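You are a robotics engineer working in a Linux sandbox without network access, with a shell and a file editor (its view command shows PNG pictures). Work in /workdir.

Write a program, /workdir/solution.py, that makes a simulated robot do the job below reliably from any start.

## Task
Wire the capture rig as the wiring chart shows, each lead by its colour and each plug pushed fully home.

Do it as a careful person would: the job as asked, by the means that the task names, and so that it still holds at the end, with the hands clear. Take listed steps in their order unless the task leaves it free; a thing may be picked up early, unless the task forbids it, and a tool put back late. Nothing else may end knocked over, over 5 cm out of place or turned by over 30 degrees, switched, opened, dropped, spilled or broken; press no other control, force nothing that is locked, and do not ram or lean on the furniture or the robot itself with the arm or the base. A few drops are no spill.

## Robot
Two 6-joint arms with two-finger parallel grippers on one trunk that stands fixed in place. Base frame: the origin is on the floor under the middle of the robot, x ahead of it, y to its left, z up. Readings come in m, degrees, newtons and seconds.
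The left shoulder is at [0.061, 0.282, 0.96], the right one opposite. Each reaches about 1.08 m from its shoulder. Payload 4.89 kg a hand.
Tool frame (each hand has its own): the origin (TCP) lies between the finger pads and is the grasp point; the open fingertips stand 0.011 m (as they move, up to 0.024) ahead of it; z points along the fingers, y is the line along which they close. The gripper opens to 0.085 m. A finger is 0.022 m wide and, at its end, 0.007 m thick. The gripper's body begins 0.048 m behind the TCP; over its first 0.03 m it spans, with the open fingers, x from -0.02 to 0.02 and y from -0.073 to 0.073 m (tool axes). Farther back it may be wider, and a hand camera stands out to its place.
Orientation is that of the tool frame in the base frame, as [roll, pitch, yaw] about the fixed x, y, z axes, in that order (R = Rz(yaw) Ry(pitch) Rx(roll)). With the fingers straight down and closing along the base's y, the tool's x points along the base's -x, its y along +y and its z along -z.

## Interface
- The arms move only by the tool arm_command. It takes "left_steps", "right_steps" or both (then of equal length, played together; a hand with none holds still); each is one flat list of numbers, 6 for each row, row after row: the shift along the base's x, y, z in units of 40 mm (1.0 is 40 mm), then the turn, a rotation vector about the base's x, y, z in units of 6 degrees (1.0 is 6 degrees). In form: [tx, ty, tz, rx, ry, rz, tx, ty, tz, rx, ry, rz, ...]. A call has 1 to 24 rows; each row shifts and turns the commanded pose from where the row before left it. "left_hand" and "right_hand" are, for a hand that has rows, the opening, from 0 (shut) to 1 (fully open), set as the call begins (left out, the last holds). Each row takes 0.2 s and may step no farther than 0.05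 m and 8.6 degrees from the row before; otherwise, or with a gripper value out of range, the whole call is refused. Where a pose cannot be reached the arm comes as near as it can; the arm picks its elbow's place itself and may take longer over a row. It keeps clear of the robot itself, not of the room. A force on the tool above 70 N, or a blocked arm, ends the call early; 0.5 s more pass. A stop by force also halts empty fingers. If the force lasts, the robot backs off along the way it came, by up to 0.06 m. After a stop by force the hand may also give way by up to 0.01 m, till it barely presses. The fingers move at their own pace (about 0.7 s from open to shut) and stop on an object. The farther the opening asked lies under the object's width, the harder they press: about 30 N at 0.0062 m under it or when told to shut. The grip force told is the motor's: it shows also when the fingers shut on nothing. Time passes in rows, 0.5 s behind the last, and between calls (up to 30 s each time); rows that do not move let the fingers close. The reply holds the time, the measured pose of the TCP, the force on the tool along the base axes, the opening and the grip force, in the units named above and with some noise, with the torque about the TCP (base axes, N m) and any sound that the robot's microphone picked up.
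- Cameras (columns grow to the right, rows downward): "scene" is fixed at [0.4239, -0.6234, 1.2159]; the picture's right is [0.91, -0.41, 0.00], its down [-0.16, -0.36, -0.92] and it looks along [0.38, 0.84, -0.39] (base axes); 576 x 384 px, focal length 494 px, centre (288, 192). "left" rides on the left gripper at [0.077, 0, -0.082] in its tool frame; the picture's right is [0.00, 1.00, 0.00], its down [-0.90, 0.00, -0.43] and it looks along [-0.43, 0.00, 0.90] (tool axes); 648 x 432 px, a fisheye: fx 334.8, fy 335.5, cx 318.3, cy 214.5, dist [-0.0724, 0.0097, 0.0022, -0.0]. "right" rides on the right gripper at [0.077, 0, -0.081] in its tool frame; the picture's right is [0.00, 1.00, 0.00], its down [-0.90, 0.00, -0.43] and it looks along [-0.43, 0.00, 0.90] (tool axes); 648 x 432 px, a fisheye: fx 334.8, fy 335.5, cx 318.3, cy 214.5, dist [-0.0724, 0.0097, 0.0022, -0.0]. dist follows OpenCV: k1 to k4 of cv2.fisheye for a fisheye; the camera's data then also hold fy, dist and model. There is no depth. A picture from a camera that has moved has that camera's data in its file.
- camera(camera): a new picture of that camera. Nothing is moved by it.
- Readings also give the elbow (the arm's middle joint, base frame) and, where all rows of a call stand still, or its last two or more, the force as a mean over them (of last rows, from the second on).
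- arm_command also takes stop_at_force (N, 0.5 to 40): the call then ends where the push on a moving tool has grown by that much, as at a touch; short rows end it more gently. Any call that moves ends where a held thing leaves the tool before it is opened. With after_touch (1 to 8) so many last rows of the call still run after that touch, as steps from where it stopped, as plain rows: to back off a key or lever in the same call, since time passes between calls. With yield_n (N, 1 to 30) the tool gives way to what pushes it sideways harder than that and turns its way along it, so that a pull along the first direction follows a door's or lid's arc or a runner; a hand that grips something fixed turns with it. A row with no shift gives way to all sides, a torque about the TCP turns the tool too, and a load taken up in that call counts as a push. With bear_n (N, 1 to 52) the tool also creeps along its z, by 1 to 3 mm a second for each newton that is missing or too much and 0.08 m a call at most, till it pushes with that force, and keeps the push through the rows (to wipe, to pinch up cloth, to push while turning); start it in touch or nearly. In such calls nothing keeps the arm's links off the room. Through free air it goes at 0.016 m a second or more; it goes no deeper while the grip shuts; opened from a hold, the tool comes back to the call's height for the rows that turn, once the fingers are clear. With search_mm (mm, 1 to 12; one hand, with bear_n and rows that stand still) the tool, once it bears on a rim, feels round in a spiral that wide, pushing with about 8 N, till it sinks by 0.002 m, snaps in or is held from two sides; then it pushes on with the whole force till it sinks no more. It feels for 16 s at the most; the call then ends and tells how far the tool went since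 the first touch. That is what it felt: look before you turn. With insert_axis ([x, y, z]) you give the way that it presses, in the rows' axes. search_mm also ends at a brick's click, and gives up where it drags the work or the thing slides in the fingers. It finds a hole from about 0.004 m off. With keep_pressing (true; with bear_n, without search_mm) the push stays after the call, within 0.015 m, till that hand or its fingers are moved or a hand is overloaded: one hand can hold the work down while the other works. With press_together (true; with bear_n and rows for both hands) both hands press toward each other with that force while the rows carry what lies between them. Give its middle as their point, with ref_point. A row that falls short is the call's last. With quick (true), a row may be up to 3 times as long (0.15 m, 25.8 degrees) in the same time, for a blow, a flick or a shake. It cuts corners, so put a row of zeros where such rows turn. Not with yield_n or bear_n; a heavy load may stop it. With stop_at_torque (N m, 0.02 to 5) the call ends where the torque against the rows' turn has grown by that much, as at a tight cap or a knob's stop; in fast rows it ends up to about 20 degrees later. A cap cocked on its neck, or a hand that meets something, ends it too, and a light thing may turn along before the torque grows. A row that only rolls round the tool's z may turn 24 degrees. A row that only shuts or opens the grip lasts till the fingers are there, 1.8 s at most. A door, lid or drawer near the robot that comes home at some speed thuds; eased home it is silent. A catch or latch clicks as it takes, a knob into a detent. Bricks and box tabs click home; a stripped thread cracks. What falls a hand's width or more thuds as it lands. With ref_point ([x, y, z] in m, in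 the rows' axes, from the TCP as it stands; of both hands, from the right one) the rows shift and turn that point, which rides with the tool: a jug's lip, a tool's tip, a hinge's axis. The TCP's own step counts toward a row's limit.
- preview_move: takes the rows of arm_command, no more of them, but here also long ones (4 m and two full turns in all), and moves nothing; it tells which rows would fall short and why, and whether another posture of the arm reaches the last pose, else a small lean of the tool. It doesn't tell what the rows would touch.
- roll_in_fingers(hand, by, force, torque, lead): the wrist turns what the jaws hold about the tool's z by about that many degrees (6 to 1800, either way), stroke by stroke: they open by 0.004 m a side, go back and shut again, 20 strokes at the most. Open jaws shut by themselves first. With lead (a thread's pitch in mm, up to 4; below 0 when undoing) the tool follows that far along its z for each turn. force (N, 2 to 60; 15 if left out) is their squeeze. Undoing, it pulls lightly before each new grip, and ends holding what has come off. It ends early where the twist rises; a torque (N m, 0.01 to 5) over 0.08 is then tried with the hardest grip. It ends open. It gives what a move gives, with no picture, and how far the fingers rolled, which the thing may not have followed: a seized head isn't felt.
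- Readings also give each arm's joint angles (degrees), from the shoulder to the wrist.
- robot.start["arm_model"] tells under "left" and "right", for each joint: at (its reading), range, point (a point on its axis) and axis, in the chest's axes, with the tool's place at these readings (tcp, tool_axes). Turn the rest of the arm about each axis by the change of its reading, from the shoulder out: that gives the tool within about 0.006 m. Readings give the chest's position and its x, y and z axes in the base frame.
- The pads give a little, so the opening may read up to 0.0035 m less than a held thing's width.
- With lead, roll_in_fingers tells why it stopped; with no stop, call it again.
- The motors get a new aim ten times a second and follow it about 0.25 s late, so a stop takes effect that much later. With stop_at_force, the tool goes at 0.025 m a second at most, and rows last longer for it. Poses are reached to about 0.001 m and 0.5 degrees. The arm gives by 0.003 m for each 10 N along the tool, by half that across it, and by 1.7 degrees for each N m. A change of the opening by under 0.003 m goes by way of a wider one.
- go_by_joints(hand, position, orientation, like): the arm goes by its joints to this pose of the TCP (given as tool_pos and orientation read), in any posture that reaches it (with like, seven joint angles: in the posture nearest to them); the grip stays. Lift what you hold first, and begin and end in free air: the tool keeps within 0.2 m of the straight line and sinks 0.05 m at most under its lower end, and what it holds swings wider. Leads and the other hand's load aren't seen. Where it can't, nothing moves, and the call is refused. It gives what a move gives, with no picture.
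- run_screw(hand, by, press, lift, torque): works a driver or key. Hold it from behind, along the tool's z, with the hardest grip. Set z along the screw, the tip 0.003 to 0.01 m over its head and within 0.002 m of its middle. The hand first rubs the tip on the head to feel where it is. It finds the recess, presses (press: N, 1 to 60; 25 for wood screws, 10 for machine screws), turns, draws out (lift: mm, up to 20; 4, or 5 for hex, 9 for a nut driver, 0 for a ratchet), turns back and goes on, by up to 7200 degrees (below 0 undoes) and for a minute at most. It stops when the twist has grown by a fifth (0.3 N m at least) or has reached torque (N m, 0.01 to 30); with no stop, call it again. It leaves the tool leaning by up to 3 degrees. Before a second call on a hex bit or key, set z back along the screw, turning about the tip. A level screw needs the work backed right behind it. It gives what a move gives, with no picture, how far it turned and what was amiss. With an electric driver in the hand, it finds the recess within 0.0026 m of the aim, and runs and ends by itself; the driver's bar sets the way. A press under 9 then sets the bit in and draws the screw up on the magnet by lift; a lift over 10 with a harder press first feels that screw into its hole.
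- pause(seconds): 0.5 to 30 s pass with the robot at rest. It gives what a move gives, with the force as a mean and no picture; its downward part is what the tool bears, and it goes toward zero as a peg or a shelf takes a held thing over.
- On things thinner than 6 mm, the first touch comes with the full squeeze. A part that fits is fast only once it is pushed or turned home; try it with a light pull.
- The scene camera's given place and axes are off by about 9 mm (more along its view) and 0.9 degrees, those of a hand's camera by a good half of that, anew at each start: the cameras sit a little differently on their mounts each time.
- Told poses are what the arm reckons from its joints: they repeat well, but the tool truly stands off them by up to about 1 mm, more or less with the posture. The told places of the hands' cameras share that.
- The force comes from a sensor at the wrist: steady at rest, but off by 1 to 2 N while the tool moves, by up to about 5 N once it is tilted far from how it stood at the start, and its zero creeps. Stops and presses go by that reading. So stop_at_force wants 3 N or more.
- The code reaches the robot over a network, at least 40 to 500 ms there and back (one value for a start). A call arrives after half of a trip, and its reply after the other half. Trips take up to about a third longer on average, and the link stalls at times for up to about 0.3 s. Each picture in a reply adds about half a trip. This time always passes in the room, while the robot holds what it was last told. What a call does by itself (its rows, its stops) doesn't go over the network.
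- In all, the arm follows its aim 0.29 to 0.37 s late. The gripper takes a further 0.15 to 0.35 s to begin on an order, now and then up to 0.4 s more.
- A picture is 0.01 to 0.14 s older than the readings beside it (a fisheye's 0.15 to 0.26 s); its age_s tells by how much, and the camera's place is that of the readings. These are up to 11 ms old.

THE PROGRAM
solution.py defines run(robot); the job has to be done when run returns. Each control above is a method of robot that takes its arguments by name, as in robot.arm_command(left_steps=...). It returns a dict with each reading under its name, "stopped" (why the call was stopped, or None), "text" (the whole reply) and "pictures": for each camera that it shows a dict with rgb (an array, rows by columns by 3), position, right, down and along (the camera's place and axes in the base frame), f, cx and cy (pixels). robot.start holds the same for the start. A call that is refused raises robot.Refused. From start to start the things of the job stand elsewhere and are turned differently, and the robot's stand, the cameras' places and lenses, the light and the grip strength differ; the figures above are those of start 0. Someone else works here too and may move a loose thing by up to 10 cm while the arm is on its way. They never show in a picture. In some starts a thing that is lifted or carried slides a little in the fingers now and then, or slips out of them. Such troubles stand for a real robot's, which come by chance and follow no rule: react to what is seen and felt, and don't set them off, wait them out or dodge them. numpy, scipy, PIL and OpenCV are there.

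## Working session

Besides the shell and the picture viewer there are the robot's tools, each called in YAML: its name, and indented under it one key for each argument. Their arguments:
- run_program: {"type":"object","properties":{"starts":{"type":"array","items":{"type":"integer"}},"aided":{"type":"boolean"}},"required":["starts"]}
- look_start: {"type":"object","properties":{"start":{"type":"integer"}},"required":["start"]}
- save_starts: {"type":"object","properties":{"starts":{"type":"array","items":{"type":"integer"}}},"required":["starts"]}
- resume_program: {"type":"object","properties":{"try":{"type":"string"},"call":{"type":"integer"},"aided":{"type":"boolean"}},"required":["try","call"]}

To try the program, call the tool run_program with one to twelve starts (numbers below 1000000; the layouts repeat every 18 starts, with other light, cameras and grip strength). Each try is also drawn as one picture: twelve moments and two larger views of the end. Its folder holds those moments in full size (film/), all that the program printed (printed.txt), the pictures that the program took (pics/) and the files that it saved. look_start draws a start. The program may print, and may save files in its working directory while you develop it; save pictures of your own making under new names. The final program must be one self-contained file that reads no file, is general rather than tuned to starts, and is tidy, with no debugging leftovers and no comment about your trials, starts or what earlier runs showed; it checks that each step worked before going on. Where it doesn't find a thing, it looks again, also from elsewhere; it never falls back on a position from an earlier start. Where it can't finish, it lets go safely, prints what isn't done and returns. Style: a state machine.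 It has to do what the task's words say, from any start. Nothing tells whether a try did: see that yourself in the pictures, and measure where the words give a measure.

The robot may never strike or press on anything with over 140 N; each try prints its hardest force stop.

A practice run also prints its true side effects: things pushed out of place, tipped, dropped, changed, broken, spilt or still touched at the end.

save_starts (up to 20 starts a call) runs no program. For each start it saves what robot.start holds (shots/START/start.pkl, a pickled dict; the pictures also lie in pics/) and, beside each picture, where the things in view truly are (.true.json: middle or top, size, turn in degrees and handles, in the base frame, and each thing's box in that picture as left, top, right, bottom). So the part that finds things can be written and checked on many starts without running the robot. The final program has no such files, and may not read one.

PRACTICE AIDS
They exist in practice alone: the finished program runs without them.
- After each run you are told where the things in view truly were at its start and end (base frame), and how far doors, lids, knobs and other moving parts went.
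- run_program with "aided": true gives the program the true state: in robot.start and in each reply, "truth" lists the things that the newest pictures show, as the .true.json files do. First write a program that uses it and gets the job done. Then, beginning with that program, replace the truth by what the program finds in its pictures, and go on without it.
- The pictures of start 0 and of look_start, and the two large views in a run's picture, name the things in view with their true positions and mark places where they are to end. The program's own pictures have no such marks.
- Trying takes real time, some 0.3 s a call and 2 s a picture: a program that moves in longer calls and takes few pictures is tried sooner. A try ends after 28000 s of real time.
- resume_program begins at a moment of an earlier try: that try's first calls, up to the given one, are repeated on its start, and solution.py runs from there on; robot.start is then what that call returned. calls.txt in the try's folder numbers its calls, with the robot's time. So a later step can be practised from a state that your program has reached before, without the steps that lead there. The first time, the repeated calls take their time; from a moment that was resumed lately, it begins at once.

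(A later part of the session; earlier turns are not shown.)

```bash
cd /workdir && cat dev/p1_base.py dev/p2_rig.py
```

```text
"""Wire the capture rig: four leads, eight plugs, as the wiring chart shows.

Each hand first calibrates its camera on the sockets of the rig. The leads are then sorted: each
is lifted by its middle and laid down in a lane of its own, with its plugs toward the rig. Plug by
plug, a hand then takes the plug, pushes it into its socket till it clicks, and looks whether it
is fully home. At the end all sockets are looked at once more.
"""
import heapq
from collections import Counter
from dataclasses import dataclass
from enum import Enum, auto

import cv2
import numpy as np
from scipy import ndimage
from scipy.optimize import approx_fprime, least_squares
from scipy.spatial import cKDTree
from scipy.spatial.transform import Rotation

MM = 0.001
UP = np.array([0.0, 0.0, 1.0])
HANDS = ("left", "right")


def turn(axis, degrees):
    return Rotation.from_euler(axis, degrees, degrees=True).as_matrix()


def heading(yaw):
    return np.array([np.cos(np.radians(yaw)), np.sin(np.radians(yaw)), 0.0])


def yaw_of(vector):
    return float(np.degrees(np.arctan2(vector[1], vector[0])))


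def wrap(degrees):
    return (degrees + 180.0) % 360.0 - 180.0


def unit(vector):
    return vector / np.maximum(np.linalg.norm(vector, axis=-1, keepdims=True), 1e-12)


def frame_axes(yaw, rise, roll):
    """Axes whose x points toward yaw and rises by rise, rolled about that x."""
    return Rotation.from_euler("ZYX", [yaw, -rise, roll], degrees=True).as_matrix()


def frame_angles(axes):
    return Rotation.from_matrix(axes).as_euler("ZYX", degrees=True) * [1, -1, 1]


def sample(image, uv, border=0.0):
    """Bilinear values of an image at pixel places of any shape."""
    flat = np.asarray(uv, np.float32).reshape(-1, 2)
    padded = np.vstack([flat, np.zeros((-len(flat) % 256, 2), np.float32)]).reshape(-1, 256, 2)
    out = cv2.remap(image, padded, None, cv2.INTER_LINEAR, borderValue=(border,) * 4)
    return out.reshape((-1,) + image.shape[2:])[:len(flat)].reshape(uv.shape[:-1] + image.shape[2:])


# ---------------------------------------------------------------------------------------------
# Pictures
# ---------------------------------------------------------------------------------------------

class View:
    """A picture with its camera, placed in frame. mount corrects the told place and axes."""

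    def __init__(self, data, mount, frame):
        self.rgb = np.asarray(data["rgb"])
        self.told_place = frame.to_local(data["position"])
        left, _, right = np.linalg.svd(np.array([data["right"], data["down"], data["along"]], float).T)
        self.told_axes = frame.axes.T @ left @ right
        self.focal = np.array([data["f"], data.get("fy", data["f"])], float)
        self.centre = np.array([data["cx"], data["cy"]], float)
        self.dist = np.array(data["dist"], float) if data.get("model") == "fisheye" else None
        self.size = np.array(self.rgb.shape[1::-1])
        self.cache = {}
        self.set_mount(mount)

    def set_mount(self, mount):
        self.place = self.told_place + self.told_axes @ mount[:3]
        self.axes = self.told_axes @ Rotation.from_rotvec(mount[3:]).as_matrix()

    def stretch(self, angle):
        square, k = angle * angle, self.dist
        return 1 + square * (k[0] + square * (k[1] + square * (k[2] + square * k[3])))

    def project(self, points):
        local = (np.asarray(points, float) - self.place) @ self.axes
        if self.dist is None:
            return local[..., :2] / np.maximum(local[..., 2:], 1e-6) * self.focal + self.centre
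        radius = np.hypot(local[..., 0], local[..., 1]) + 1e-12
        angle = np.minimum(np.arctan2(radius, local[..., 2]), 1.6)
        return local[..., :2] * (angle * self.stretch(angle) / radius)[..., None] * self.focal + self.centre

    def rays(self, uv):
        flat = (np.asarray(uv, float) - self.centre) / self.focal
        if self.dist is None:
            return unit(np.concatenate([flat, np.ones_like(flat[..., :1])], -1)) @ self.axes.T
        radius = np.linalg.norm(flat, axis=-1, keepdims=True) + 1e-12
        angle = radius
        for _ in range(8):
            angle = radius / self.stretch(angle)
        return np.concatenate([flat / radius * np.sin(angle), np.cos(angle)], -1) @ self.axes.T

    def at_height(self, uv, z):
        rays = self.rays(uv)
        return self.place + rays * ((z - self.place[2]) / np.minimum(rays[..., 2], -1e-3))[..., None]

    def shows(self, uv, margin=4):
        inside = np.all((uv > margin) & (uv < self.size - 1 - margin), -1)
        return inside & (np.linalg.norm((uv - self.centre) / self.focal, axis=-1) < 0.97)

    def balanced(self):
        """The picture with its colour cast taken out, scaled so that the usual grey is 1."""
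        if "balanced" not in self.cache:
            image = cv2.GaussianBlur(self.rgb.astype(np.float32), (0, 0), 0.6)
            pixels = image[::4, ::4].reshape(-1, 3)
            high, low = pixels.max(1), pixels.min(1)
            grey = pixels[(high - low < 0.3 * high) & (high > 70) & (high < 245)]
            grey = grey if len(grey) > 50 else pixels
            grey = grey[grey.sum(1) >= np.percentile(grey.sum(1), 35)]
            self.cache["balanced"] = image / np.maximum(np.median(grey, 0), 1).astype(np.float32)
        return self.cache["balanced"]


# ---------------------------------------------------------------------------------------------
# The rig
# ---------------------------------------------------------------------------------------------

# Sockets: place along the rail from the hub's middle (to the left), shape, colour of the case.
SOCKETS = {
    "BATTERY OUT": (0.260, "barrel", "orange"), "CAM 1 DATA": (0.165, "data", "blue"),
    "hub POWER": (0.078, "barrel", "white"), "hub CAM 1": (0.026, "data", "white"),
    "hub CAM 2": (-0.026, "data", "white"), "hub LIGHT": (-0.078, "jack", "white"),
    "CAM 2 DATA": (-0.165, "data", "green"), "STROBE SYNC": (-0.250, "jack", "black"),
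}
HUB_SOCKETS = [name for name in SOCKETS if name.startswith("hub")]
SOCKET_SIZE = {"barrel": (0.0066, 0.0066), "jack": (0.0048, 0.0048), "data": (0.0130, 0.0096)}
SOCKET_HEIGHT = 0.050
NOMINAL_TABLE = 0.740
# Cases: colour, middle along the rail, half width, depth, top over the sockets' line.
CASES = (("orange", 0.260, 0.040, 0.090, 0.030), ("blue", 0.165, 0.024, 0.055, 0.027),
         ("white", 0.0, 0.110, 0.080, 0.025), ("green", -0.165, 0.024, 0.055, 0.027),
         ("black", -0.250, 0.029, 0.058, 0.026))
RAIL_TOP, RAIL_HALF_LENGTH = -0.028, 0.320
PATCH_STEP = 0.25 * MM


class Rig:
    """The rig's frame: origin amid the hub's sockets, x into the fronts, y along the rail."""

    def __init__(self, origin, yaw):
        self.origin, self.yaw, self.axes = np.array(origin, float), float(yaw), turn("z", yaw)

    def to_base(self, local):
        return self.origin + np.asarray(local, float) @ self.axes.T

    def to_local(self, points):
        return (np.asarray(points, float) - self.origin) @ self.axes

    def socket(self, name):
        return self.to_base([0.0, SOCKETS[name][0], 0.0])


NO_SHIFT = Rig([0.0, 0.0, 0.0], 0.0)


def case_maps(view):
    """For each case colour, how much each pixel looks like it (0 to 1)."""
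    r, g, b = np.moveaxis(view.balanced(), -1, 0)
    high = np.maximum(np.maximum(r, g), b) + 0.05
    tint = (high - 0.05 - np.minimum(np.minimum(r, g), b)) / high
    plain = np.clip(1.5 - tint / 0.2, 0, 1)
    return {"orange": np.clip((r - np.maximum(g, b)) / high / 0.25 - 0.5, 0, 1),
            "blue": np.clip((b - np.maximum(r, g)) / high / 0.15 - 0.5, 0, 1),
            "green": np.clip((g - np.maximum(r, b)) / high / 0.12 - 0.5, 0, 1),
            "white": plain * np.clip(high / 0.3 - 1.5, 0, 1),
            "black": np.clip(2.5 - high / 0.25, 0, 1)}


def find_rig(view):
    """A rough place of the rig from its row of coloured cases, and how well they match (0 to 1)."""
    maps = {name: cv2.GaussianBlur(image, (0, 0), 1.5) for name, image in case_maps(view).items()}
    probes = []
    for colour, middle, half, depth, top in CASES:
        across = middle + np.linspace(-half + 0.005, half - 0.005, 4)
        inside = [[0.0, y, z] for y in across for z in (-0.022, -0.010, top - 0.018)]
        inside += [[x, y, top] for y in across[[0, 3]] for x in (0.008, depth - 0.008)]
        outside = [[0.0, y, RAIL_TOP - 0.007] for y in across]
        probes.append((colour, np.array(inside), np.array(outside)))

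    def match(places, yaw):
        total = 0.0
        for colour, inside, outside in probes:
            def mean(points):
                uv = view.project(places[:, None] + points @ turn("z", yaw).T)
                return sample(maps[colour], uv).mean(1)
            total = total + mean(inside) - (0.0 if colour == "white" else 0.6 * mean(outside))
        return total / len(probes)

    best, centre, yaw = 0.0, np.array([0.86, 0.0, NOMINAL_TABLE + SOCKET_HEIGHT]), 0.0
    for span, step, span_yaw, step_yaw in (((0.16, 0.26, 0.0), 0.01, 16, 4), ((0.036, 0.028, 0.02), 0.004, 4, 2),
                                           ((0.006, 0.006, 0.004), 0.002, 2, 1)):
        grid = np.mgrid[[slice(-side, side + 1e-9, step) for side in span]].reshape(3, -1).T + centre
        yaws = yaw + np.arange(-span_yaw, span_yaw + 1e-9, step_yaw)
        scores = np.array([match(grid, one) for one in yaws])
        row, column = np.unravel_index(scores.argmax(), scores.shape)
        best, centre, yaw = float(scores[row, column]), grid[column], yaws[row]
    return Rig(centre, yaw), best


def socket_pattern(name):
    """What a socket looks like in socket_match's patch: high on the socket."""
    _, shape, case = SOCKETS[name]
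    width, height = np.array(SOCKET_SIZE[shape]) + (0.0 if case == "white" else 1.2 * MM)
    half_y, half_z = (int(round((side / 2 + (0.0015 if shape == "data" else 0.003)) / PATCH_STEP))
                      for side in (width, height))
    z, y = np.mgrid[-half_z:half_z + 1, -half_y:half_y + 1] * PATCH_STEP
    if shape == "data":
        depth = np.minimum(width / 2 - np.abs(y), height / 2 - np.abs(z))
    else:
        depth = width / 2 - np.hypot(y, z)
    if case == "black":
        return np.exp(-((depth - 0.3 * MM) / (0.6 * MM)) ** 2).astype(np.float32)
    return (0.5 + 0.5 * np.tanh(depth / (0.5 * MM))).astype(np.float32)


def socket_match(view, rig, name, reach):
    """How well a socket matches at each shift (up, left) within reach of its expected place."""
    pattern, case = socket_pattern(name), SOCKETS[name][2]
    half_z, half_y = np.array(pattern.shape) // 2 + int(round(reach / PATCH_STEP))
    z, y = np.mgrid[-half_z:half_z + 1, -half_y:half_y + 1] * PATCH_STEP
    uv = view.project(rig.to_base(np.stack([0 * y, y + SOCKETS[name][0], z], -1)))
    r, g, b = np.moveaxis(sample(view.balanced(), uv), -1, 0)
    patch = {"white": -(r + g + b), "black": r + g + b, "orange": b - r, "blue": r - b, "green": r - g}[case]
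    return cv2.matchTemplate(np.ascontiguousarray(patch), pattern, cv2.TM_CCOEFF_NORMED)


def peak_shift(scores):
    """The best shift (left, up) in a map of socket_match, to a fraction of a step, and its score."""
    row, column = np.unravel_index(scores.argmax(), scores.shape)
    if not (0 < row < scores.shape[0] - 1 and 0 < column < scores.shape[1] - 1):
        return np.zeros(2), 0.0

    def fraction(before, peak, after):
        return 0.5 * (before - after) / min(before - 2 * peak + after, -1e-9)

    place = np.array([column + fraction(*scores[row, column - 1:column + 2]),
                      row + fraction(*scores[row - 1:row + 2, column])])
    return (place - np.array(scores.shape[::-1]) // 2) * PATCH_STEP, float(scores[row, column])


def spot_sockets(view, rig, reach, names=tuple(SOCKETS)):
    """Pixel places of the sockets that the picture shows clearly."""
    def clear(name):
        uv = view.project(rig.socket(name))
        return view.shows(uv, 14) and np.linalg.norm(rig.socket(name) - view.place) < 0.45

    if reach > 0.003:
        row = [np.maximum(socket_match(view, rig, name, reach), 0) for name in HUB_SOCKETS if clear(name)]
        if len(row) < 2:
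            return {}
        shift, _ = peak_shift(sum(ndimage.gaussian_filter(scores ** 2, 4) for scores in row))
        rig, reach = Rig(rig.to_base([0.0, *shift]), rig.yaw), 0.005
    found = {}
    for name in filter(clear, names):
        shift, score = peak_shift(socket_match(view, rig, name, reach))
        if score > (0.6 if SOCKETS[name][2] == "black" else 0.75):
            found[name] = view.project(rig.socket(name) + rig.axes @ [0.0, *shift])
    return found


def calibrate(views, spots, rig, mount):
    """The camera's mount and the rig's place that fit the spotted sockets best, and the misfit (px)."""
    def misfits(x):
        trial, errors = Rig(x[6:9], x[9]), []
        for view, found in zip(views, spots):
            view.set_mount(x[:6])
            if found:
                places = view.project(np.array([trial.socket(name) for name in found]))
                errors.append((places - np.array(list(found.values()))).ravel() / 0.4)
        height = (x[8] - NOMINAL_TABLE - SOCKET_HEIGHT) / 0.003
        return np.concatenate(errors + [x[:3] / 0.006, x[3:6] / 0.012, [height, (x[9] - rig.yaw) / 3]])

    fit = least_squares(misfits, np.r_[mount, rig.origin, rig.yaw], loss="soft_l1", x_scale=[MM] * 9 + [0.1])
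    errors = misfits(fit.x)[:-8] * 0.4
    return fit.x[:6], Rig(fit.x[6:9], fit.x[9]), float(np.sqrt(np.mean(np.minimum(errors ** 2, 9))))
```

```bash
cd /workdir && cat dev/p3_leads.py dev/p4_plugs.py
```

```text
# ---------------------------------------------------------------------------------------------
# Leads. From here on, places are given in the rig's frame.
# ---------------------------------------------------------------------------------------------

# The wiring chart: each lead's sockets, the outer one first.
CHART = {"green": ("CAM 2 DATA", "hub CAM 2"), "blue": ("CAM 1 DATA", "hub CAM 1"),
         "yellow": ("STROBE SYNC", "hub LIGHT"), "red": ("BATTERY OUT", "hub POWER")}
HUES = {"red": (-25, 11), "yellow": (41, 75), "green": (95, 170), "blue": (195, 255)}
CHROMA = {"red": (1, -0.5, -0.5), "yellow": (0.5, 0.5, -1), "green": (-1, 1, 0), "blue": (-1, 0, 1)}
TABLE, TABLE_FRONT, TABLE_LEFT, BENCH_RIGHT = -SOCKET_HEIGHT, -0.247, 0.455, -0.585
CABLE_RADIUS, CABLE_LENGTH = 2.25 * MM, 0.44


def lead_masks(view):
    """For each lead, the pixels of its colour."""
    if "masks" not in view.cache:
        hue, saturation, value = np.moveaxis(cv2.cvtColor(view.balanced(), cv2.COLOR_RGB2HSV), -1, 0)
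        chroma = saturation * value
        strength = chroma / (value + 0.15)
        view.cache["masks"] = {}
        for colour, (low, high) in HUES.items():
            vivid = strength + chroma > 0.68 if colour == "yellow" else (strength > 0.21) & (chroma > 0.08)
            view.cache["masks"][colour] = vivid & ((hue - low) % 360 < high - low)
    return view.cache["masks"]


def case_mask(view, colour):
    """The pixels of the case that has a lead's colour."""
    mask = np.zeros(view.rgb.shape[:2], np.uint8)
    for case, middle, half, depth, top in CASES:
        if case == colour:
            corners = np.mgrid[-0.002:depth + 0.002:2j, middle - half - 0.002:middle + half + 0.002:2j,
                               RAIL_TOP - 0.003:top + 0.002:2j].reshape(3, -1).T
            cv2.fillConvexPoly(mask, cv2.convexHull(np.round(view.project(corners)).astype(np.int32)), 1)
    return mask > 0


def hidden_mask(view, colour):
    """Where a lead may be hidden: behind the fingers or other leads, or against its own case."""
    hidden = case_mask(view, colour) | (view.balanced().max(2) < 0.3)
    for other, mask in lead_masks(view).items():
        if other != colour:
            hidden |= mask
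    return cv2.dilate(hidden.astype(np.uint8), np.ones((5, 5), np.uint8)) > 0


def centre_line(view, colour):
    """Pixels along the middle of a lead, the half width there, and a map of the distance from them."""
    mask = (lead_masks(view)[colour] & ~case_mask(view, colour)).astype(np.uint8)
    fine = cv2.resize(cv2.GaussianBlur(mask * np.uint8(255), (0, 0), 0.7), None, fx=2, fy=2) > 110
    depth = cv2.distanceTransform(fine.astype(np.uint8), cv2.DIST_L2, cv2.DIST_MASK_PRECISE)
    smooth = cv2.GaussianBlur(depth, (0, 0), 1.2)
    ridge = (depth > 1.5) & (smooth >= cv2.dilate(smooth, np.ones((3, 3), np.uint8)) - 0.4)
    ridge &= cv2.Laplacian(smooth, cv2.CV_32F) < -0.25
    rows, columns = np.nonzero(ridge)
    _, keep = np.unique(rows // 5 * 1000 + columns // 5, return_inverse=True)
    count = np.bincount(keep)
    uv = np.c_[np.bincount(keep, columns), np.bincount(keep, rows)] / np.maximum(count, 1)[:, None]
    distance = cv2.distanceTransform((~ridge).astype(np.uint8), cv2.DIST_L2, cv2.DIST_MASK_PRECISE)
    uv = uv[count > 2]
    if not len(uv):
        return uv, np.zeros(0), np.full(mask.shape, 99, np.float32)
    distance = cv2.resize(distance, mask.shape[::-1], interpolation=cv2.INTER_AREA) / 2
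    return (uv - 0.5) / 2, sample(depth, uv) / 2, distance


def on_table(points, margin=0.0):
    return (points[..., 0] > TABLE_FRONT + margin) & (points[..., 1] < TABLE_LEFT - margin)


def lead_points(views, colour):
    """Points along a lead, found where three views agree, each with the lead's radius there."""
    lines = [centre_line(view, colour) for view in views]
    costs = [np.where(hidden_mask(view, colour), np.minimum(line[2], 1.8), np.minimum(line[2], 5.0)).astype(np.float32)
             for view, line in zip(views, lines)]
    heights = TABLE + CABLE_RADIUS + np.arange(-60, 86) * 1.5 * MM
    found = [np.zeros((0, 4))]
    for view, (uv, half_width, _) in zip(views, lines):
        if not len(uv):
            continue
        points = view.at_height(uv[:, None], heights)
        each = np.array([sample(cost, other.project(points), 1.8) for other, cost in zip(views, costs)
                         if other is not view])
        misfit = each.sum(0) + 0.5 * np.minimum(np.abs(heights - TABLE - CABLE_RADIUS) / 0.012, 1 + abs(heights))
        misfit[(each.min(0) > 1.0) | (on_table(points, 0.008) & (heights < TABLE - 0.001))] = 99
        misfit[(points[..., 0] < -0.45) | ((points[..., 0] > 0.004) & (heights < RAIL_TOP))] = 99
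        best = points[np.arange(len(uv)), misfit.argmin(1)]
        radius = half_width / view.focal[0] * np.linalg.norm(best - view.place, axis=1)
        found.append(np.c_[best, radius][misfit.min(1) < 3.1])
    found = np.vstack(found)
    found = found[(found[:, 0] < 0.09) & (found[:, 1] > BENCH_RIGHT) & (found[:, 1] < TABLE_LEFT + 0.15)]
    if len(found):
        tree = cKDTree(found[:, :3])
        found = found[tree.query_ball_point(found[:, :3], 0.006, return_length=True) >= 6]
    return found


def trace(points, start, direction):
    """Follows a lead's points from start, as straight as it can. Returns places about 8 mm apart."""
    path, left = [np.asarray(start, float)], np.asarray(points)
    length = 0.0
    while len(left) and length < CABLE_LENGTH + 0.03:
        left = left[np.linalg.norm(left - path[-1], axis=1) > 0.005]
        distance = np.linalg.norm(left - path[-1], axis=1)
        bend = np.arccos(np.clip(unit(left - path[-1]) @ direction, -1, 1))
        cost = np.abs(distance - 0.008) / 0.012 + (bend / 0.7) ** 2
        if not len(left) or cost.min() > 5:
            break
        step = left[np.linalg.norm(left - left[cost.argmin()], axis=1) < 0.0035].mean(0) - path[-1]
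        left = left[np.linalg.norm(left - path[-1] - step / 2, axis=1) > 0.004]
        direction = unit(0.5 * direction + unit(step))
        path += [path[-1] + step * (k + 1) / count for count in [int(np.linalg.norm(step) / 0.012) + 1]
                 for k in range(count)]
        length += np.linalg.norm(step)
    return straight_through(np.array(path))


def straight_through(path):
    """Where a path meets itself, takes the loop the way round that makes it cross rather than swerve."""
    index = np.arange(len(path))
    gaps = np.linalg.norm(path[:, None, :2] - path[:, :2], axis=-1) + (index - index[:, None] < 16)
    first, second = np.unravel_index(gaps.argmin(), gaps.shape)
    if gaps[first, second] > 0.008 or first < 3 or second > len(path) - 4:
        return path

    def chords(way):
        return sum(np.linalg.norm(way[min(k + 6, len(way) - 1), :2] - way[max(k - 6, 0), :2]) for k in (first, second))

    return max(path, np.vstack([path[:first], path[first:second + 1][::-1], path[second + 1:]]), key=chords)


# ---------------------------------------------------------------------------------------------
# Plugs. A plug's pose is [x, y, z, yaw, rise, roll] of the middle of its body's front.
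# ---------------------------------------------------------------------------------------------

@dataclass(frozen=True)
class Shape:
    """A plug: a rounded box with a cone behind it and a metal tip before it. lying: its axis over a table."""
    width: float
    height: float
    length: float
    rounding: float
    tip: float
    lying: float
    cone: float = 0.0123
    cone_wide: float = 0.00525
    cone_narrow: float = 0.00315

    @property
    def rear(self):
        return self.length + self.cone

    def distance(self, points):
        """Signed distance from the coloured surface, for points in the plug's own axes."""
        x = points[..., 0]
        over = np.abs(points + [self.length / 2, 0, 0]) - np.array([self.length, self.width, self.height]) / 2
        over = over + self.rounding
        box = np.linalg.norm(np.maximum(over, 0), axis=-1) + np.minimum(over.max(-1), 0) - self.rounding
        radius = np.hypot(points[..., 1], points[..., 2])
        side = radius - np.interp(-x, [self.length, self.rear], [self.cone_wide, self.cone_narrow])
        cone = np.maximum(side, np.maximum(x + self.length, -self.rear - x))
        return np.minimum(np.minimum(box, cone), np.maximum(radius - CABLE_RADIUS, x + self.length))


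DATA_PLUG = Shape(0.0152, 0.0150, 0.0275, 0.0025, 0.013, 0.007)
SHAPES = {"green": DATA_PLUG, "blue": DATA_PLUG, "yellow": Shape(0.0127, 0.0129, 0.0283, 0.0037, 0.014, 0.006),
          "red": Shape(0.0127, 0.0129, 0.0283, 0.0037, 0.010, 0.006)}


def along_plug(pose, x):
    return pose[:3] + np.multiply.outer(x, frame_axes(*pose[3:])[:, 0])


def outline(view, colour, middle):
    """Rays along a lead's edge near middle, where it stands against something plain."""
    mask = lead_masks(view)[colour]
    if ("chroma", colour) not in view.cache:
        soft = cv2.GaussianBlur(mask.astype(np.float32), (0, 0), 1.3)
        chroma = view.balanced() @ np.float32(CHROMA[colour]) / (view.balanced().max(2) + 0.1)
        view.cache["chroma", colour] = (chroma, np.dstack(np.gradient(soft)[::-1]))
    chroma, slope = view.cache["chroma", colour]
    uv = np.argwhere(mask & ~ndimage.binary_erosion(mask))[:, ::-1].astype(float)
    uv = uv[view.shows(uv, 6) & (np.linalg.norm(np.cross(view.rays(uv), middle - view.place), axis=-1) < 0.034)]
    if not len(uv):
        return np.zeros((0, 3))
    outward, offsets = -unit(sample(slope, uv)), np.arange(-3.5, 3.6, 0.25)
    line = uv[:, None] + outward[:, None] * offsets[:, None]
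    profile, beyond = sample(chroma, line), sample(view.balanced(), line[:, -1])
    inside, outside = profile[:, :14].max(1), profile[:, -4:].mean(1)
    share = np.clip((profile - outside[:, None]) / np.maximum(inside - outside, 1e-3)[:, None], 0, 1)
    share[np.arange(len(offsets)) < profile[:, :14].argmax(1)[:, None]] = 1
    edge = offsets[0] + 0.25 * (share.sum(1) - 0.5)
    plain = (beyond.max(1) > 0.33) & (np.ptp(beyond, axis=1) < 0.4 * beyond.max(1)) & (outside < 0.4 * inside)
    return view.rays(uv + outward * edge[:, None])[plain]


def outline_misfit(shape, pose, place, rays):
    """By how much rays miss a plug's surface, and where along the plug they pass it."""
    axes = frame_axes(*pose[3:])
    origin, rays = (place - pose[:3]) @ axes, rays @ axes
    nearest = rays @ ([-shape.rear / 2, 0, 0] - origin)
    for span in (0.028, 0.004, 0.0006):
        lengths = nearest[:, None] + np.linspace(-span, span, 15)
        distance = shape.distance(origin + rays[:, None] * lengths[..., None])
        nearest = lengths[np.arange(len(rays)), distance.argmin(1)]
    return distance.min(1), origin[0] + rays[:, 0] * nearest


def fit_plug(views, colour, guess, leeway):
    """The pose near guess that fits a plug's outline best, and the share of its edge that it fits."""
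    shape, x = SHAPES[colour], np.array(guess, float)
    edges = [(view, outline(view, colour, along_plug(x, -shape.rear / 2))) for view in views]
    for gate in (0.004, 0.002):
        used = []
        for view, rays in edges:
            miss, where = outline_misfit(shape, x, view.place, rays)
            near = (np.abs(miss) < gate) & (where > -shape.rear - 0.004)
            pixel = np.linalg.norm(x[:3] - view.place) / view.focal[0]
            used.append((view.place, rays[near][::near.sum() // 90 + 1], pixel))

        def misfits(step):
            pose = guess + step * leeway
            return np.concatenate([outline_misfit(shape, pose, place, rays)[0] / pixel / 0.6
                                   for place, rays, pixel in used] + [step])

        fit = least_squares(misfits, (x - guess) / leeway + 0.01, loss="soft_l1", max_nfev=12, xtol=1e-3,
                            jac=lambda step: approx_fprime(step, misfits, 0.01))
        x = guess + fit.x * leeway
    errors = np.abs(fit.fun[:-len(x)])
    return x, float((errors < 1.5).sum() / max(len(errors), 30 * len(views)))


def plug_probes(shape):
    """Places in and around a plug (its own axes) with the weight that its colour counts there."""
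    half = shape.width / 2
    body = [[x, y, 0] for x in (-0.003, -0.010, -0.018, -0.025) for y in (-0.6 * half, 0, 0.6 * half)]
    tail = [[-x, 0, 0] for x in (0.032, 0.037, 0.042, 0.047)]
    around = [[0.008, y, 0] for y in (-0.5 * half, 0, 0.5 * half)]
    around += [[x, side * y, 0] for side in (-1, 1) for x, y in ((-0.006, half + 0.005), (-0.022, half + 0.005),
                                                                 (-0.038, 0.008), (-0.044, 0.007))]
    return np.array(body + tail + around), np.r_[[1 / 20] * 12, [1 / 10] * 4, [-1 / 8] * 3, [-1 / 16] * 8]


def find_plugs(views, colour, points):
    """Poses of the lead's plugs that the views show, the clearest first."""
    probes, weights = plug_probes(SHAPES[colour])
    seen = [cv2.GaussianBlur(np.where(case_mask(view, colour), 0.5, lead_masks(view)[colour]).astype(np.float32),
                             (0, 0), 0.8) for view in views]
    turns = [(yaw, rise, 0.0) for yaw in range(-180, 180, 10) for rise in (-22, 0, 22)]
    offsets = np.array([(probes + [0.014, 0, 0]) @ frame_axes(*angles).T for angles in turns])
    middles = points[points[:, 3] > 0.0045, :3]
    middles = middles[np.unique(np.round(middles / 0.003), axis=0, return_index=True)[1]][:150]
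    if not len(middles):
        return []
    scores = np.sort([sample(image, view.project(middles[:, None, None] + offsets)) @ weights
                      for view, image in zip(views, seen)], axis=0)
    scores = scores[-2:].mean(0) * 0.8 + scores[0] * 0.2
    plugs = []
    while len(plugs) < 2 and scores.max() > 0.55:
        row, column = np.unravel_index(scores.argmax(), scores.shape)
        guess = np.r_[middles[row] + 0.014 * frame_axes(*turns[column])[:, 0], turns[column]]
        pose, share = fit_plug(views, colour, guess, np.array([0.003, 0.003, 0.003, 8, 10, 4]))
        scores[np.linalg.norm(middles - middles[row], axis=1) < 0.006] = 0
        if share > 0.75:
            plugs.append(pose)
            scores[SHAPES[colour].distance((middles - pose[:3]) @ frame_axes(*pose[3:])) < 0.003] = 0
    return plugs


def seated_pose(socket):
    return np.array([0.0, SOCKETS[socket][0], 0.0, 0.0, 0.0, 0.0])


def at_socket(plug, socket):
    return np.linalg.norm((plug - seated_pose(socket))[:3] * [0.4, 1, 1]) < 0.008


def standing_out(view, colour, socket):
    """How far a lead's plug stands out of a socket, or None if the picture shows none there.

    The plug may sit a little askew, as its cable pulls it.
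    """
    shape, seat = SHAPES[colour], seated_pose(socket)
    rays = outline(view, colour, along_plug(seat, -shape.rear / 2 - 0.005))

    def match(gap, aside, yaw):
        miss, where = outline_misfit(shape, seat + [-gap, aside, 0, yaw, 0, 0], view.place, rays)
        return np.exp(-(miss / (0.8 * MM)) ** 2)[where > -shape.rear - 0.018 + gap].sum()

    best = np.array([7.5 * MM, 0.0, 0.0])
    for count, steps in ((6, [1.5 * MM, 1.2 * MM, 3.0]), (3, [0.5 * MM, 0.6 * MM, 1.5]), (2, [0.5 * MM, 0.3 * MM, 1.0])):
        grid = best + np.mgrid[-count:count + 1, -1:2, -1:2].reshape(3, -1).T * steps
        scores = [match(*trial) for trial in grid]
        best = grid[np.argmax(scores)]
    gap, pixel = float(best[0]), np.linalg.norm(seat[:3] - view.place) / view.focal[0]
    body = [seat[:3] + [x - gap, y * shape.width, 0.0] for x in (-0.026, -0.022, -0.018) for y in (-0.3, 0.0, 0.3)]
    filled = sample(lead_masks(view)[colour].astype(np.float32), view.project(body)).mean()
    return gap if max(scores) * pixel > shape.rear / 2 and filled > 0.8 else None
```

```bash
cd /workdir && cat dev/p5_arm.py dev/p6_grasps.py
```

```text
# ---------------------------------------------------------------------------------------------
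# The arms. A pose is [x, y, z, yaw, tilt, roll]: fingers down, leaning by tilt toward yaw and by
# roll to the left of it, with the camera trailing behind.
# ---------------------------------------------------------------------------------------------

FULL_OPENING = 0.085
FLIP = np.diag([-1.0, 1.0, -1.0])
CAMERA_IN_TOOL = np.array([0.077, 0.0, -0.082])
GAZE_IN_TOOL = unit(np.array([-0.43, 0.0, 0.90]))
TOOL_LENGTH, WRIST_LINK, WRIST_OFFSET, LINKS_REACH = 0.242, 0.100, 0.127, 0.800
STILL = np.zeros(6)
GENTLE, SNAGGED, PROBING, FIRM, HARD = 4, 7, 9, 20, 30


def tool_axes(pose):
    return frame_axes(*pose[3:]) @ FLIP


def shifted(pose, shift):
    return pose + np.r_[shift, 0.0, 0.0, 0.0]


def gaze_pose(target, yaw, tilt, distance):
    """The pose that puts target in the middle of the hand's picture."""
    pose = np.r_[target, yaw, tilt, 0.0]
    return shifted(pose, -tool_axes(pose) @ (GAZE_IN_TOOL * distance + CAMERA_IN_TOOL))


class Arm:
    """One arm with its gripper and camera. Once it is calibrated, it works in the rig's frame."""

    def __init__(self, robot, name, readings):
        self.robot, self.name, self.readings = robot, name, readings
        self.side = 1.0 if name == "left" else -1.0
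        joints = readings["arm_model"][name]["point"]
        self.shoulder = np.array(readings["chest position"]) + joints[0]
        self.mount, self.frame, self.yaw, self.heard = np.zeros(6), NO_SHIFT, 0.0, ""

    def reading(self, key):
        return self.readings[f"{self.name}_{key}"]

    @property
    def pose(self):
        axes = Rotation.from_euler("xyz", self.reading("orientation"), degrees=True).as_matrix()
        yaw, tilt, roll = frame_angles(self.frame.axes.T @ axes @ FLIP)
        return np.r_[self.frame.to_local(self.reading("tool_pos")), self.yaw + wrap(yaw - self.yaw), tilt, roll]

    @property
    def gap(self):
        return float(self.reading("finger_gap"))

    def within_turn(self, yaw):
        """The same heading as a yaw that the wrist reaches, or None."""
        yaw = wrap(yaw + 20 * self.side) - 20 * self.side
        return yaw if abs(yaw + 20 * self.side) < 162 else None

    def reaches(self, pose):
        along = tool_axes(pose)[:, 2]
        wrist = pose[:3] - TOOL_LENGTH * along - self.frame.to_local(self.shoulder)
        outward = unit(wrist * [1, 1, 0])
        link = WRIST_LINK * unit(outward - (outward @ along) * along)
        level = np.sqrt(max(wrist[0] ** 2 + wrist[1] ** 2 - WRIST_OFFSET ** 2, 0.0)) - link @ outward
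        return np.hypot(level, wrist[2] - link[2]) < LINKS_REACH

    def leaning(self, place, yaw, tilt=0.0):
        """A pose at place that leans outward no more than it takes to reach it."""
        away = np.radians(yaw_of(place - self.frame.to_local(self.shoulder)) - yaw)
        for lean in range(0, 41, 2):
            pose = np.r_[place, yaw, tilt + lean * np.cos(away), lean * np.sin(away)]
            if self.reaches(pose):
                break
        return pose

    def play(self, rows, gap=None, **options):
        """Runs up to 24 rows. Returns why they were stopped, or None."""
        if gap is not None:
            options[f"{self.name}_hand"] = float(np.clip(gap / FULL_OPENING, 0, 1))
        options[f"{self.name}_steps"] = [float(value) for row in rows for value in row]
        reply = self.robot.arm_command(**options)
        self.readings.update(reply)
        self.heard += str(reply.get("heard") or "")
        return reply["stopped"]

    def go(self, *poses, step=0.035, turn_step=7.5, rest=0, **options):
        """Moves through poses. Returns why it was stopped, or None."""
        path = [self.pose]
        for pose in poses:
            start, change = path[-1], pose - path[-1]
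            angle = np.hypot(abs(change[3]) + abs(change[5]), change[4])
            count = int(max(np.linalg.norm(change[:3]) / step, angle / turn_step)) + 1
            path += [start + change * (k + 1) / count for k in range(count)]
        path += [path[-1]] * rest
        for first in range(0, len(path) - 1, 24):
            part, rows = path[first:first + 25], []
            for before, after in zip(part, part[1:]):
                twist = Rotation.from_matrix(tool_axes(after) @ tool_axes(before).T).as_rotvec(degrees=True)
                rows.append(np.r_[self.frame.axes @ (after[:3] - before[:3]) / 0.04, self.frame.axes @ twist / 6])
            self.yaw = (part[0][3] + part[-1][3]) / 2
            stopped = self.play(np.round(rows, 7), **options)
            self.yaw = self.pose[3]
            if stopped or np.linalg.norm(self.pose[:3] - part[-1][:3]) > 0.04:
                return stopped or "out of reach"
        return None

    def settle(self, pose):
        """Works off what is left between the pose reached and the pose wanted."""
        for _ in range(2):
            if np.linalg.norm(self.pose[:3] - pose[:3]) > 0.7 * MM:
                self.go(pose, step=0.002, stop_at_force=GENTLE)

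    def set_gap(self, gap):
        self.play([STILL] * 4, gap)

    def look(self):
        return View(self.robot.camera(camera=self.name)["pictures"][self.name], self.mount, self.frame)

    def rise(self):
        """Goes straight up, and a little away from the rig, till it is clear of everything."""
        pose = self.pose
        if pose[2] < 0.09:
            self.go(shifted(pose, [-0.01, 0.0, 0.10 - pose[2]]), step=0.02)

    def park(self):
        self.go(np.r_[self.frame.to_local([0.55, 0.44 * self.side, 1.02]), 0.0, 0.0, 0.0])


# ---------------------------------------------------------------------------------------------
# Where the fingers fit
# ---------------------------------------------------------------------------------------------

FINGERTIP = 0.0238
CABLE_GAP, PLUG_SLACK, RELEASE_GAP = 0.013, 0.013, 0.028
GRIP_BEHIND, GRIP_DEPTH, GRIP_TILT = 0.017, 0.0195, 10.0
HOVER, HANG_X, TOUCH_X, CARRY_Z = 0.045, -0.09, -0.04, 0.058
# The gripper by height over its tips: half size along the jaws, across them, share of the gap in that.
GRIPPER_HEIGHTS = np.array([0, 12, 36, 44, 50, 57, 75, 100, 110]) * MM
GRIPPER_ALONG = np.array([11, 11, 12, 20, 20, 20, 20, 22, 45]) * MM
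GRIPPER_ACROSS = np.array([7, 10, 15, 20, 26, 32, 49, 60, 60]) * MM
GRIPPER_SPREAD = np.array([1, 1, 1, 1, 1, 1, 0.5, 0.25, 0.25])
CAMERA_HEIGHT, CAMERA_REACH = 0.070, 0.115
# Two sets of places for a scan's camera (x, outward from its middle, z), and how far to each side it holds.
SCAN_PLACES = (((-0.15, 0.12, 0.29), (-0.33, 0.02, 0.25), (-0.24, -0.12, 0.27)),
               ((-0.35, 0.11, 0.24), (-0.13, -0.01, 0.29), (-0.35, -0.11, 0.24)))
SCAN_SPAN = 0.25


def fixed_obstacles():
    """Points on the rig and along the table's front edge, each with a radius."""
    boxes = [(0.0, middle - half, RAIL_TOP, depth, middle + half, top) for _, middle, half, depth, top in CASES]
    boxes += [(0.003, -RAIL_HALF_LENGTH, TABLE, 0.06, RAIL_HALF_LENGTH, RAIL_TOP),
              (0.020, -0.300, 0.030, 0.06, -0.200, 0.120),
              (TABLE_FRONT, BENCH_RIGHT, TABLE - 0.03, TABLE_FRONT + 0.008, TABLE_LEFT, TABLE - 0.009)]
    grids = [np.meshgrid(*[np.linspace(low, high, int((high - low) / 0.008) + 2)
                           for low, high in zip(box[:3], box[3:])]) for box in boxes]
    points = np.vstack([np.reshape(grid, (3, -1)).T for grid in grids])
    return np.c_[points, np.full(len(points), 0.002)]


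FIXED_OBSTACLES = fixed_obstacles()


def room_for(pose, gap, leads):
    """The least distance between the gripper and the rig or leads (points with radii).

    A bare cable gives way, so the gripper's upper part may brush it aside.
    """
    obstacles = np.vstack([leads, FIXED_OBSTACLES])
    gives = np.r_[leads[:, 3] < 0.004, np.zeros(len(FIXED_OBSTACLES), bool)]
    x, y, z = ((obstacles[:, :3] - pose[:3]) @ tool_axes(pose)).T
    height = FINGERTIP - z + obstacles[:, 3]
    along = np.interp(height, GRIPPER_HEIGHTS, GRIPPER_ALONG)
    along[(x > 0) & (height > CAMERA_HEIGHT)] = CAMERA_REACH
    across = np.interp(height, GRIPPER_HEIGHTS, GRIPPER_ACROSS + GRIPPER_SPREAD * gap / 2)
    beside = np.maximum(np.abs(x) - along, np.abs(y) - across) - obstacles[:, 3]
    beside += gives * np.interp(height, [0.012, 0.044], [0.0, 0.010])
    return float(np.maximum(beside, -height).min(initial=0.05))


@dataclass
class Scan:
    """Three views of a stretch of the table, and each lead's points (with radii) in them."""
    middle: float
    views: list
    leads: dict

    def obstacles(self, colour, held):
        """The points of all leads, but for those of one lead that held picks."""
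        return np.vstack([points[~held(points[:, :3])] if other == colour else points
                          for other, points in self.leads.items()])

    def plugs(self, colour):
        return [laid_to_rest(colour, plug) for plug in find_plugs(self.views, colour, self.leads[colour])
                if abs(plug[1] - self.middle) < SCAN_SPAN]

    def covers(self, places):
        """Whether a raised cable passes over any of these places."""
        over = np.vstack(list(self.leads.values()))[:, None, :3] - places
        return np.sum((np.linalg.norm(over[..., :2], axis=-1) < 0.006) & (over[..., 2] > 0.012)) > 3


def laid_to_rest(colour, plug):
    """A plug's pose put right by what is known of the table, if it is seen to lie on it."""
    shape, plug = SHAPES[colour], plug.copy()
    rise = plug[4] if abs(plug[4]) > 4 else 0.0
    resting = TABLE + shape.lying + max(np.sin(np.radians(rise)) * shape.length, 0.0)
    if abs(plug[2] - resting) < 0.0035:
        plug[2], plug[4] = resting, rise
    return plug


def plug_grip(arm, plug):
    """The pose in which an arm takes a plug by its body, or None."""
    yaw, tilt = arm.within_turn(plug[3]), np.clip(GRIP_TILT + plug[4], -5, 20)
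    if yaw is None or not -3 < tilt - plug[4] < 21:
        return None
    pose = np.r_[along_plug(plug, -GRIP_BEHIND), yaw, tilt, 0.0]
    pose = shifted(pose, -GRIP_DEPTH * tool_axes(pose)[:, 2])
    if on_table(pose, -0.025):
        tips = FINGERTIP * np.cos(np.radians(tilt)) + 0.011 * np.sin(np.radians(abs(tilt)))
        pose[2] = max(pose[2], TABLE + tips + 0.001)
    return pose if arm.reaches(pose) else None


def plug_room(arm, scan, colour, plug):
    """How much room the gripper has at a plug; far below zero if it can't take it at all."""
    pose, shape = plug_grip(arm, plug), SHAPES[colour]
    if pose is None or plug[2] < TABLE:
        return -1.0

    def held(points):
        local = (points - plug[:3]) @ frame_axes(*plug[3:])
        return (shape.distance(local) < 0.004) & (local[:, 0] > -shape.rear - 0.02)

    return room_for(pose, shape.width + PLUG_SLACK, scan.obstacles(colour, held))


def arc_lengths(path):
    return np.r_[0.0, np.cumsum(np.linalg.norm(np.diff(path, axis=0), axis=1))]


def cable_path(points, colour, loose_plugs, socket):
    """The cable as a row of places from a loose end on, and the length from that end to each."""
    def from_plug(plug):
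        return trace(points, along_plug(plug, -SHAPES[colour].rear), -frame_axes(*plug[3:])[:, 0])

    paths = [(path, arc_lengths(path)) for path in map(from_plug, loose_plugs)]
    paths = sorted(paths, key=lambda path: -path[1][-1])
    if paths and paths[0][1][-1] > (0.12 if socket else 0.19):
        return paths[0]
    if socket:
        path = from_plug(seated_pose(socket))
        return path[::-1], CABLE_LENGTH - arc_lengths(path)[::-1]
    paths = []
    for seed in points[::len(points) // 6 + 1]:
        near = points[np.linalg.norm(points - seed, axis=1) < 0.012]
        tangent = np.linalg.svd(near - near.mean(0))[2][0]
        paths.append(np.vstack([trace(points, seed, tangent)[:0:-1], trace(points, seed, -tangent)]))
    path = max(paths, key=lambda path: arc_lengths(path)[-1] * (arc_lengths(path)[-1] < CABLE_LENGTH + 0.12))
    return path, arc_lengths(path) + (CABLE_LENGTH - arc_lengths(path)[-1]) / 2


def way_to_plugs(path, lengths):
    """The way that a lead opens, from its bend toward its plugs; short if it lies straight."""
    before, bend, after = np.array([np.interp(CABLE_LENGTH / 2 + np.array([-0.12, 0.0, 0.12]), lengths, values)
                                    for values in path.T]).T
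    return ((before + after) / 2 - bend) * [1, 1, 0]


class Where(Enum):
    """Where a cable is to be taken, as the length of cable from a loose plug."""
    BY_PLUG = 0.035         # to lay the loose plug of a lead whose other plug is in
    ON_LEG = 0.07           # to part a lead's two legs
    CROSSWISE = 0.09        # as BY_PLUG, but so that the plug comes to lie on another side
    MIDDLE = CABLE_LENGTH / 2


@dataclass
class Hold:
    """A grip on a cable, and how the lead will hang from it."""
    pose: np.ndarray
    stretch: np.ndarray     # places of the cable in and next to the jaws
    ends: np.ndarray        # where the loose plugs lie
    short: float            # the shortest and the longest length of cable that will hang
    long: float
    liftable: bool          # whether the lead can be laid from this grip, not merely dragged
    lay_yaw: float          # the tool's yaw that turns the plugs toward the rig
    offset: np.ndarray      # how far the plugs then hang out from under the fingers


def cable_hold(arm, scan, colour, path, lengths, where, avoid):
    """The best grip on a cable near where it is wanted, or None."""
    best, best_score, anchored = None, -np.inf, where in (Where.BY_PLUG, Where.CROSSWISE)
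    opening, ends = way_to_plugs(path, lengths), path[0] if anchored else (path[0] + path[-1]) / 2
    for index in range(1, len(path) - 1):
        place, length, tangent = path[index], lengths[index], unit(path[index - 1] - path[index + 1])
        lowest = TABLE + FINGERTIP - 0.002 if on_table(place, -0.024) else -np.inf
        if abs(tangent[2]) > 0.75 or place[2] < lowest - FINGERTIP + 0.002:
            continue
        if not 0.012 < length < CABLE_LENGTH - 0.09:
            continue
        if where is Where.MIDDLE:
            short = min(length, CABLE_LENGTH - length) - max(lengths[0], 0.0)
            long, liftable = CABLE_LENGTH - short, short > CABLE_LENGTH / 2 - 0.07
        else:
            short, long, liftable = length, length, anchored and length < 0.15 and not scan.covers(path[:index])
        amiss = abs(short - where.value) / (0.015 if where is Where.MIDDLE else 0.04)
        stretch = path[max(index - 3, 0):index + 4]
        dense = cKDTree(np.linspace(stretch[:-1], stretch[1:], 4).reshape(-1, 3))
        obstacles = scan.obstacles(colour, lambda points: dense.query(points)[0] < 0.0045)
        for flip in (1, -1):
            yaw = arm.within_turn(yaw_of(flip * tangent))
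            if yaw is None:
                continue
            lay_yaw = 90.0 * np.copysign(1, np.cross(opening, heading(yaw))[2])
            along = flip if anchored else opening @ heading(yaw) / max(np.linalg.norm(opening), 0.045)
            if where is Where.BY_PLUG:
                lay_yaw = 90.0 - 90.0 * flip
            pose = np.r_[place[:2], max(place[2] + 0.014, lowest), yaw, 0.0, 0.0]
            room = room_for(pose, CABLE_GAP, obstacles)
            score = min(room, 0.003) / 0.0015 - amiss - abs(lay_yaw - yaw) / 400 - abs(yaw) / 600
            score -= 2 * sum(np.linalg.norm(place[:2] - tried[:2]) < 0.012 for tried in avoid)
            if room > -0.002 and score > best_score and (lay_yaw < 180 or not liftable) and arm.reaches(pose):
                offset = 0.075 * along * heading(lay_yaw)
                best, best_score = Hold(pose, stretch, ends, short, long, liftable, lay_yaw, offset), score
    return best


def cable_shift(view, colour, hold):
    """How far to the side of a hold the picture shows the cable, or None if it isn't there."""
    shifts = np.multiply.outer(np.arange(-20, 21) * 0.5 * MM, heading(hold.pose[3] + 90))
    distance = sample(centre_line(view, colour)[2], view.project(hold.stretch + shifts[:, None]), 99.0)
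    misfit = np.sort(distance, axis=1)[:, :len(hold.stretch) // 2 + 1].mean(1)
    best = np.argmin(misfit + np.linalg.norm(shifts, axis=1) / 0.004)
    return shifts[best] if misfit[best] < 3.0 else None


def lifting_path(arm, hold, start, top):
    """Poses that peel a lead off the table toward its loose plugs till it hangs in front of the rig."""
    poses, nearest = [], HANG_X - np.linalg.norm(hold.offset) / 2
    for angle in np.radians([20, 40, 60]):
        place = hold.ends + (start[:3] - hold.ends) * np.cos(angle)
        place[0], place[2] = min(place[0], nearest), start[2] + (hold.long + 0.015) * np.sin(angle)
        poses.append(arm.leaning(place, start[3]))
    return poses + [arm.leaning(np.r_[poses[-1][:2], max(top, poses[-1][2])], start[3])]


def carrying_path(arm, hold, start, lane, top):
    """Poses that take a hanging lead over its lane and turn its plugs toward the rig."""
    end = np.r_[[HANG_X, lane, top] - hold.offset, hold.lay_yaw]
    return [arm.leaning(on_way[:3], on_way[3]) for on_way in np.linspace(start[:4], end, 5)[1:]]


def laying_path(arm, hold, lane):
    """Poses that set a hanging lead on its plugs near the rig and draw it down away from there.

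    The path ends so that no more than the lead's bend reaches over the table's front edge.
    """
    first, last = hold.short + 0.008, min(CABLE_LENGTH / 2 + 0.034, hold.short + 0.08)
    poses = []
    for share in (0.03, 0.2, 0.38, 0.55, 0.72, 0.87, 1.0):
        radius, angle = first + (last - first) * share ** 1.5, share * np.pi / 2
        back = radius * np.sin(angle) + max(hold.offset[0], 0.0) * (1 - np.sin(angle))
        height = 0.021 + 0.009 * share + radius * np.cos(angle)
        poses.append(arm.leaning(np.array([TOUCH_X - back, lane - hold.offset[1], TABLE + height]), hold.lay_yaw))
    return [arm.leaning(poses[0][:3] + [0.0, 0.0, hold.long - hold.short + 0.025], hold.lay_yaw)] + poses


def dragging_path(arm, hold, over, anchor):
    """Poses that take a cable to the place over, as far as its anchor lets it, and set it down there."""
    start, target = arm.pose, np.array([over[0], np.clip(over[1], BENCH_RIGHT + 0.08, TABLE_LEFT - 0.06), TABLE + 0.04])
    if anchor:
        root = along_plug(seated_pose(anchor), -0.045)
        target = root + (target - root) * min(1.0, 0.8 * (CABLE_LENGTH - hold.long) / np.linalg.norm(target - root))
    high = max(start[2], over[2])
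    return [arm.leaning(place, start[3]) for place in (np.r_[start[:2], high], np.r_[target[:2], high], target)]


@dataclass
class PlugInHand:
    """Where a held plug's tip is in the tool's frame, and the tilt of the tool that levels the plug."""
    tip: np.ndarray
    tilt: float

    @classmethod
    def taken(cls, colour, plug, pose):
        tip = (along_plug(plug, SHAPES[colour].tip) - pose[:3]) @ tool_axes(pose)
        return cls(tip * [1, 0, 1], pose[4] - plug[4])

    def pose_at(self, socket, depth):
        """The tool's pose when the tip is that deep in a socket."""
        pose = seated_pose(socket) + [depth, 0, 0, 0, self.tilt, 0]
        return shifted(pose, -tool_axes(pose) @ self.tip)

    def depth(self, pose):
        return float(pose[0] + tool_axes(pose)[0] @ self.tip)


def lie_apart(plugs):
    """Whether both plugs lie well on the table and side by side, so that one can go without the other."""
    return (len(plugs) == 2 and on_table(np.array(plugs), 0.045).all()
            and abs((plugs[0] - plugs[1])[:3] @ heading(plugs[0][3] + 90)) > 0.025)


def next_plug(arm, scan, colour, plugs, sockets, avoid):
    """The loose plug that is best taken next and the socket for it, or None.

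    The plug left behind shifts meanwhile, so it should be the one with more room about it.
    """
    best, best_score = None, -np.inf
    rooms = [plug_room(arm, scan, colour, plug) for plug in plugs]
    for plug, room in zip(plugs, rooms):
        others = [other[1] for other in plugs if other is not plug] or [np.median(scan.leads[colour][:, 1])]
        socket = (max if plug[1] > others[0] else min)(sockets, key=lambda name: SOCKETS[name][0])
        if room < 0 or not arm.reaches(PlugInHand.taken(colour, plug, plug_grip(arm, plug)).pose_at(socket, 0.015)):
            continue
        apart = (SOCKETS[socket][0] - others[0]) * np.sign(plug[1] - others[0])
        score = min(room, 0.002) / 0.001 + np.clip(apart, -0.04, 0.08) / 0.04 + 0.2 * (socket == sockets[0])
        score += np.clip(sum(rooms) - room, 0.0, 0.02) / 0.008
        score -= 2 * sum(np.linalg.norm(plug[:2] - tried[:2]) < 0.015 for tried in avoid)
        if score > best_score:
            best, best_score = (plug, socket), score
    return best
```

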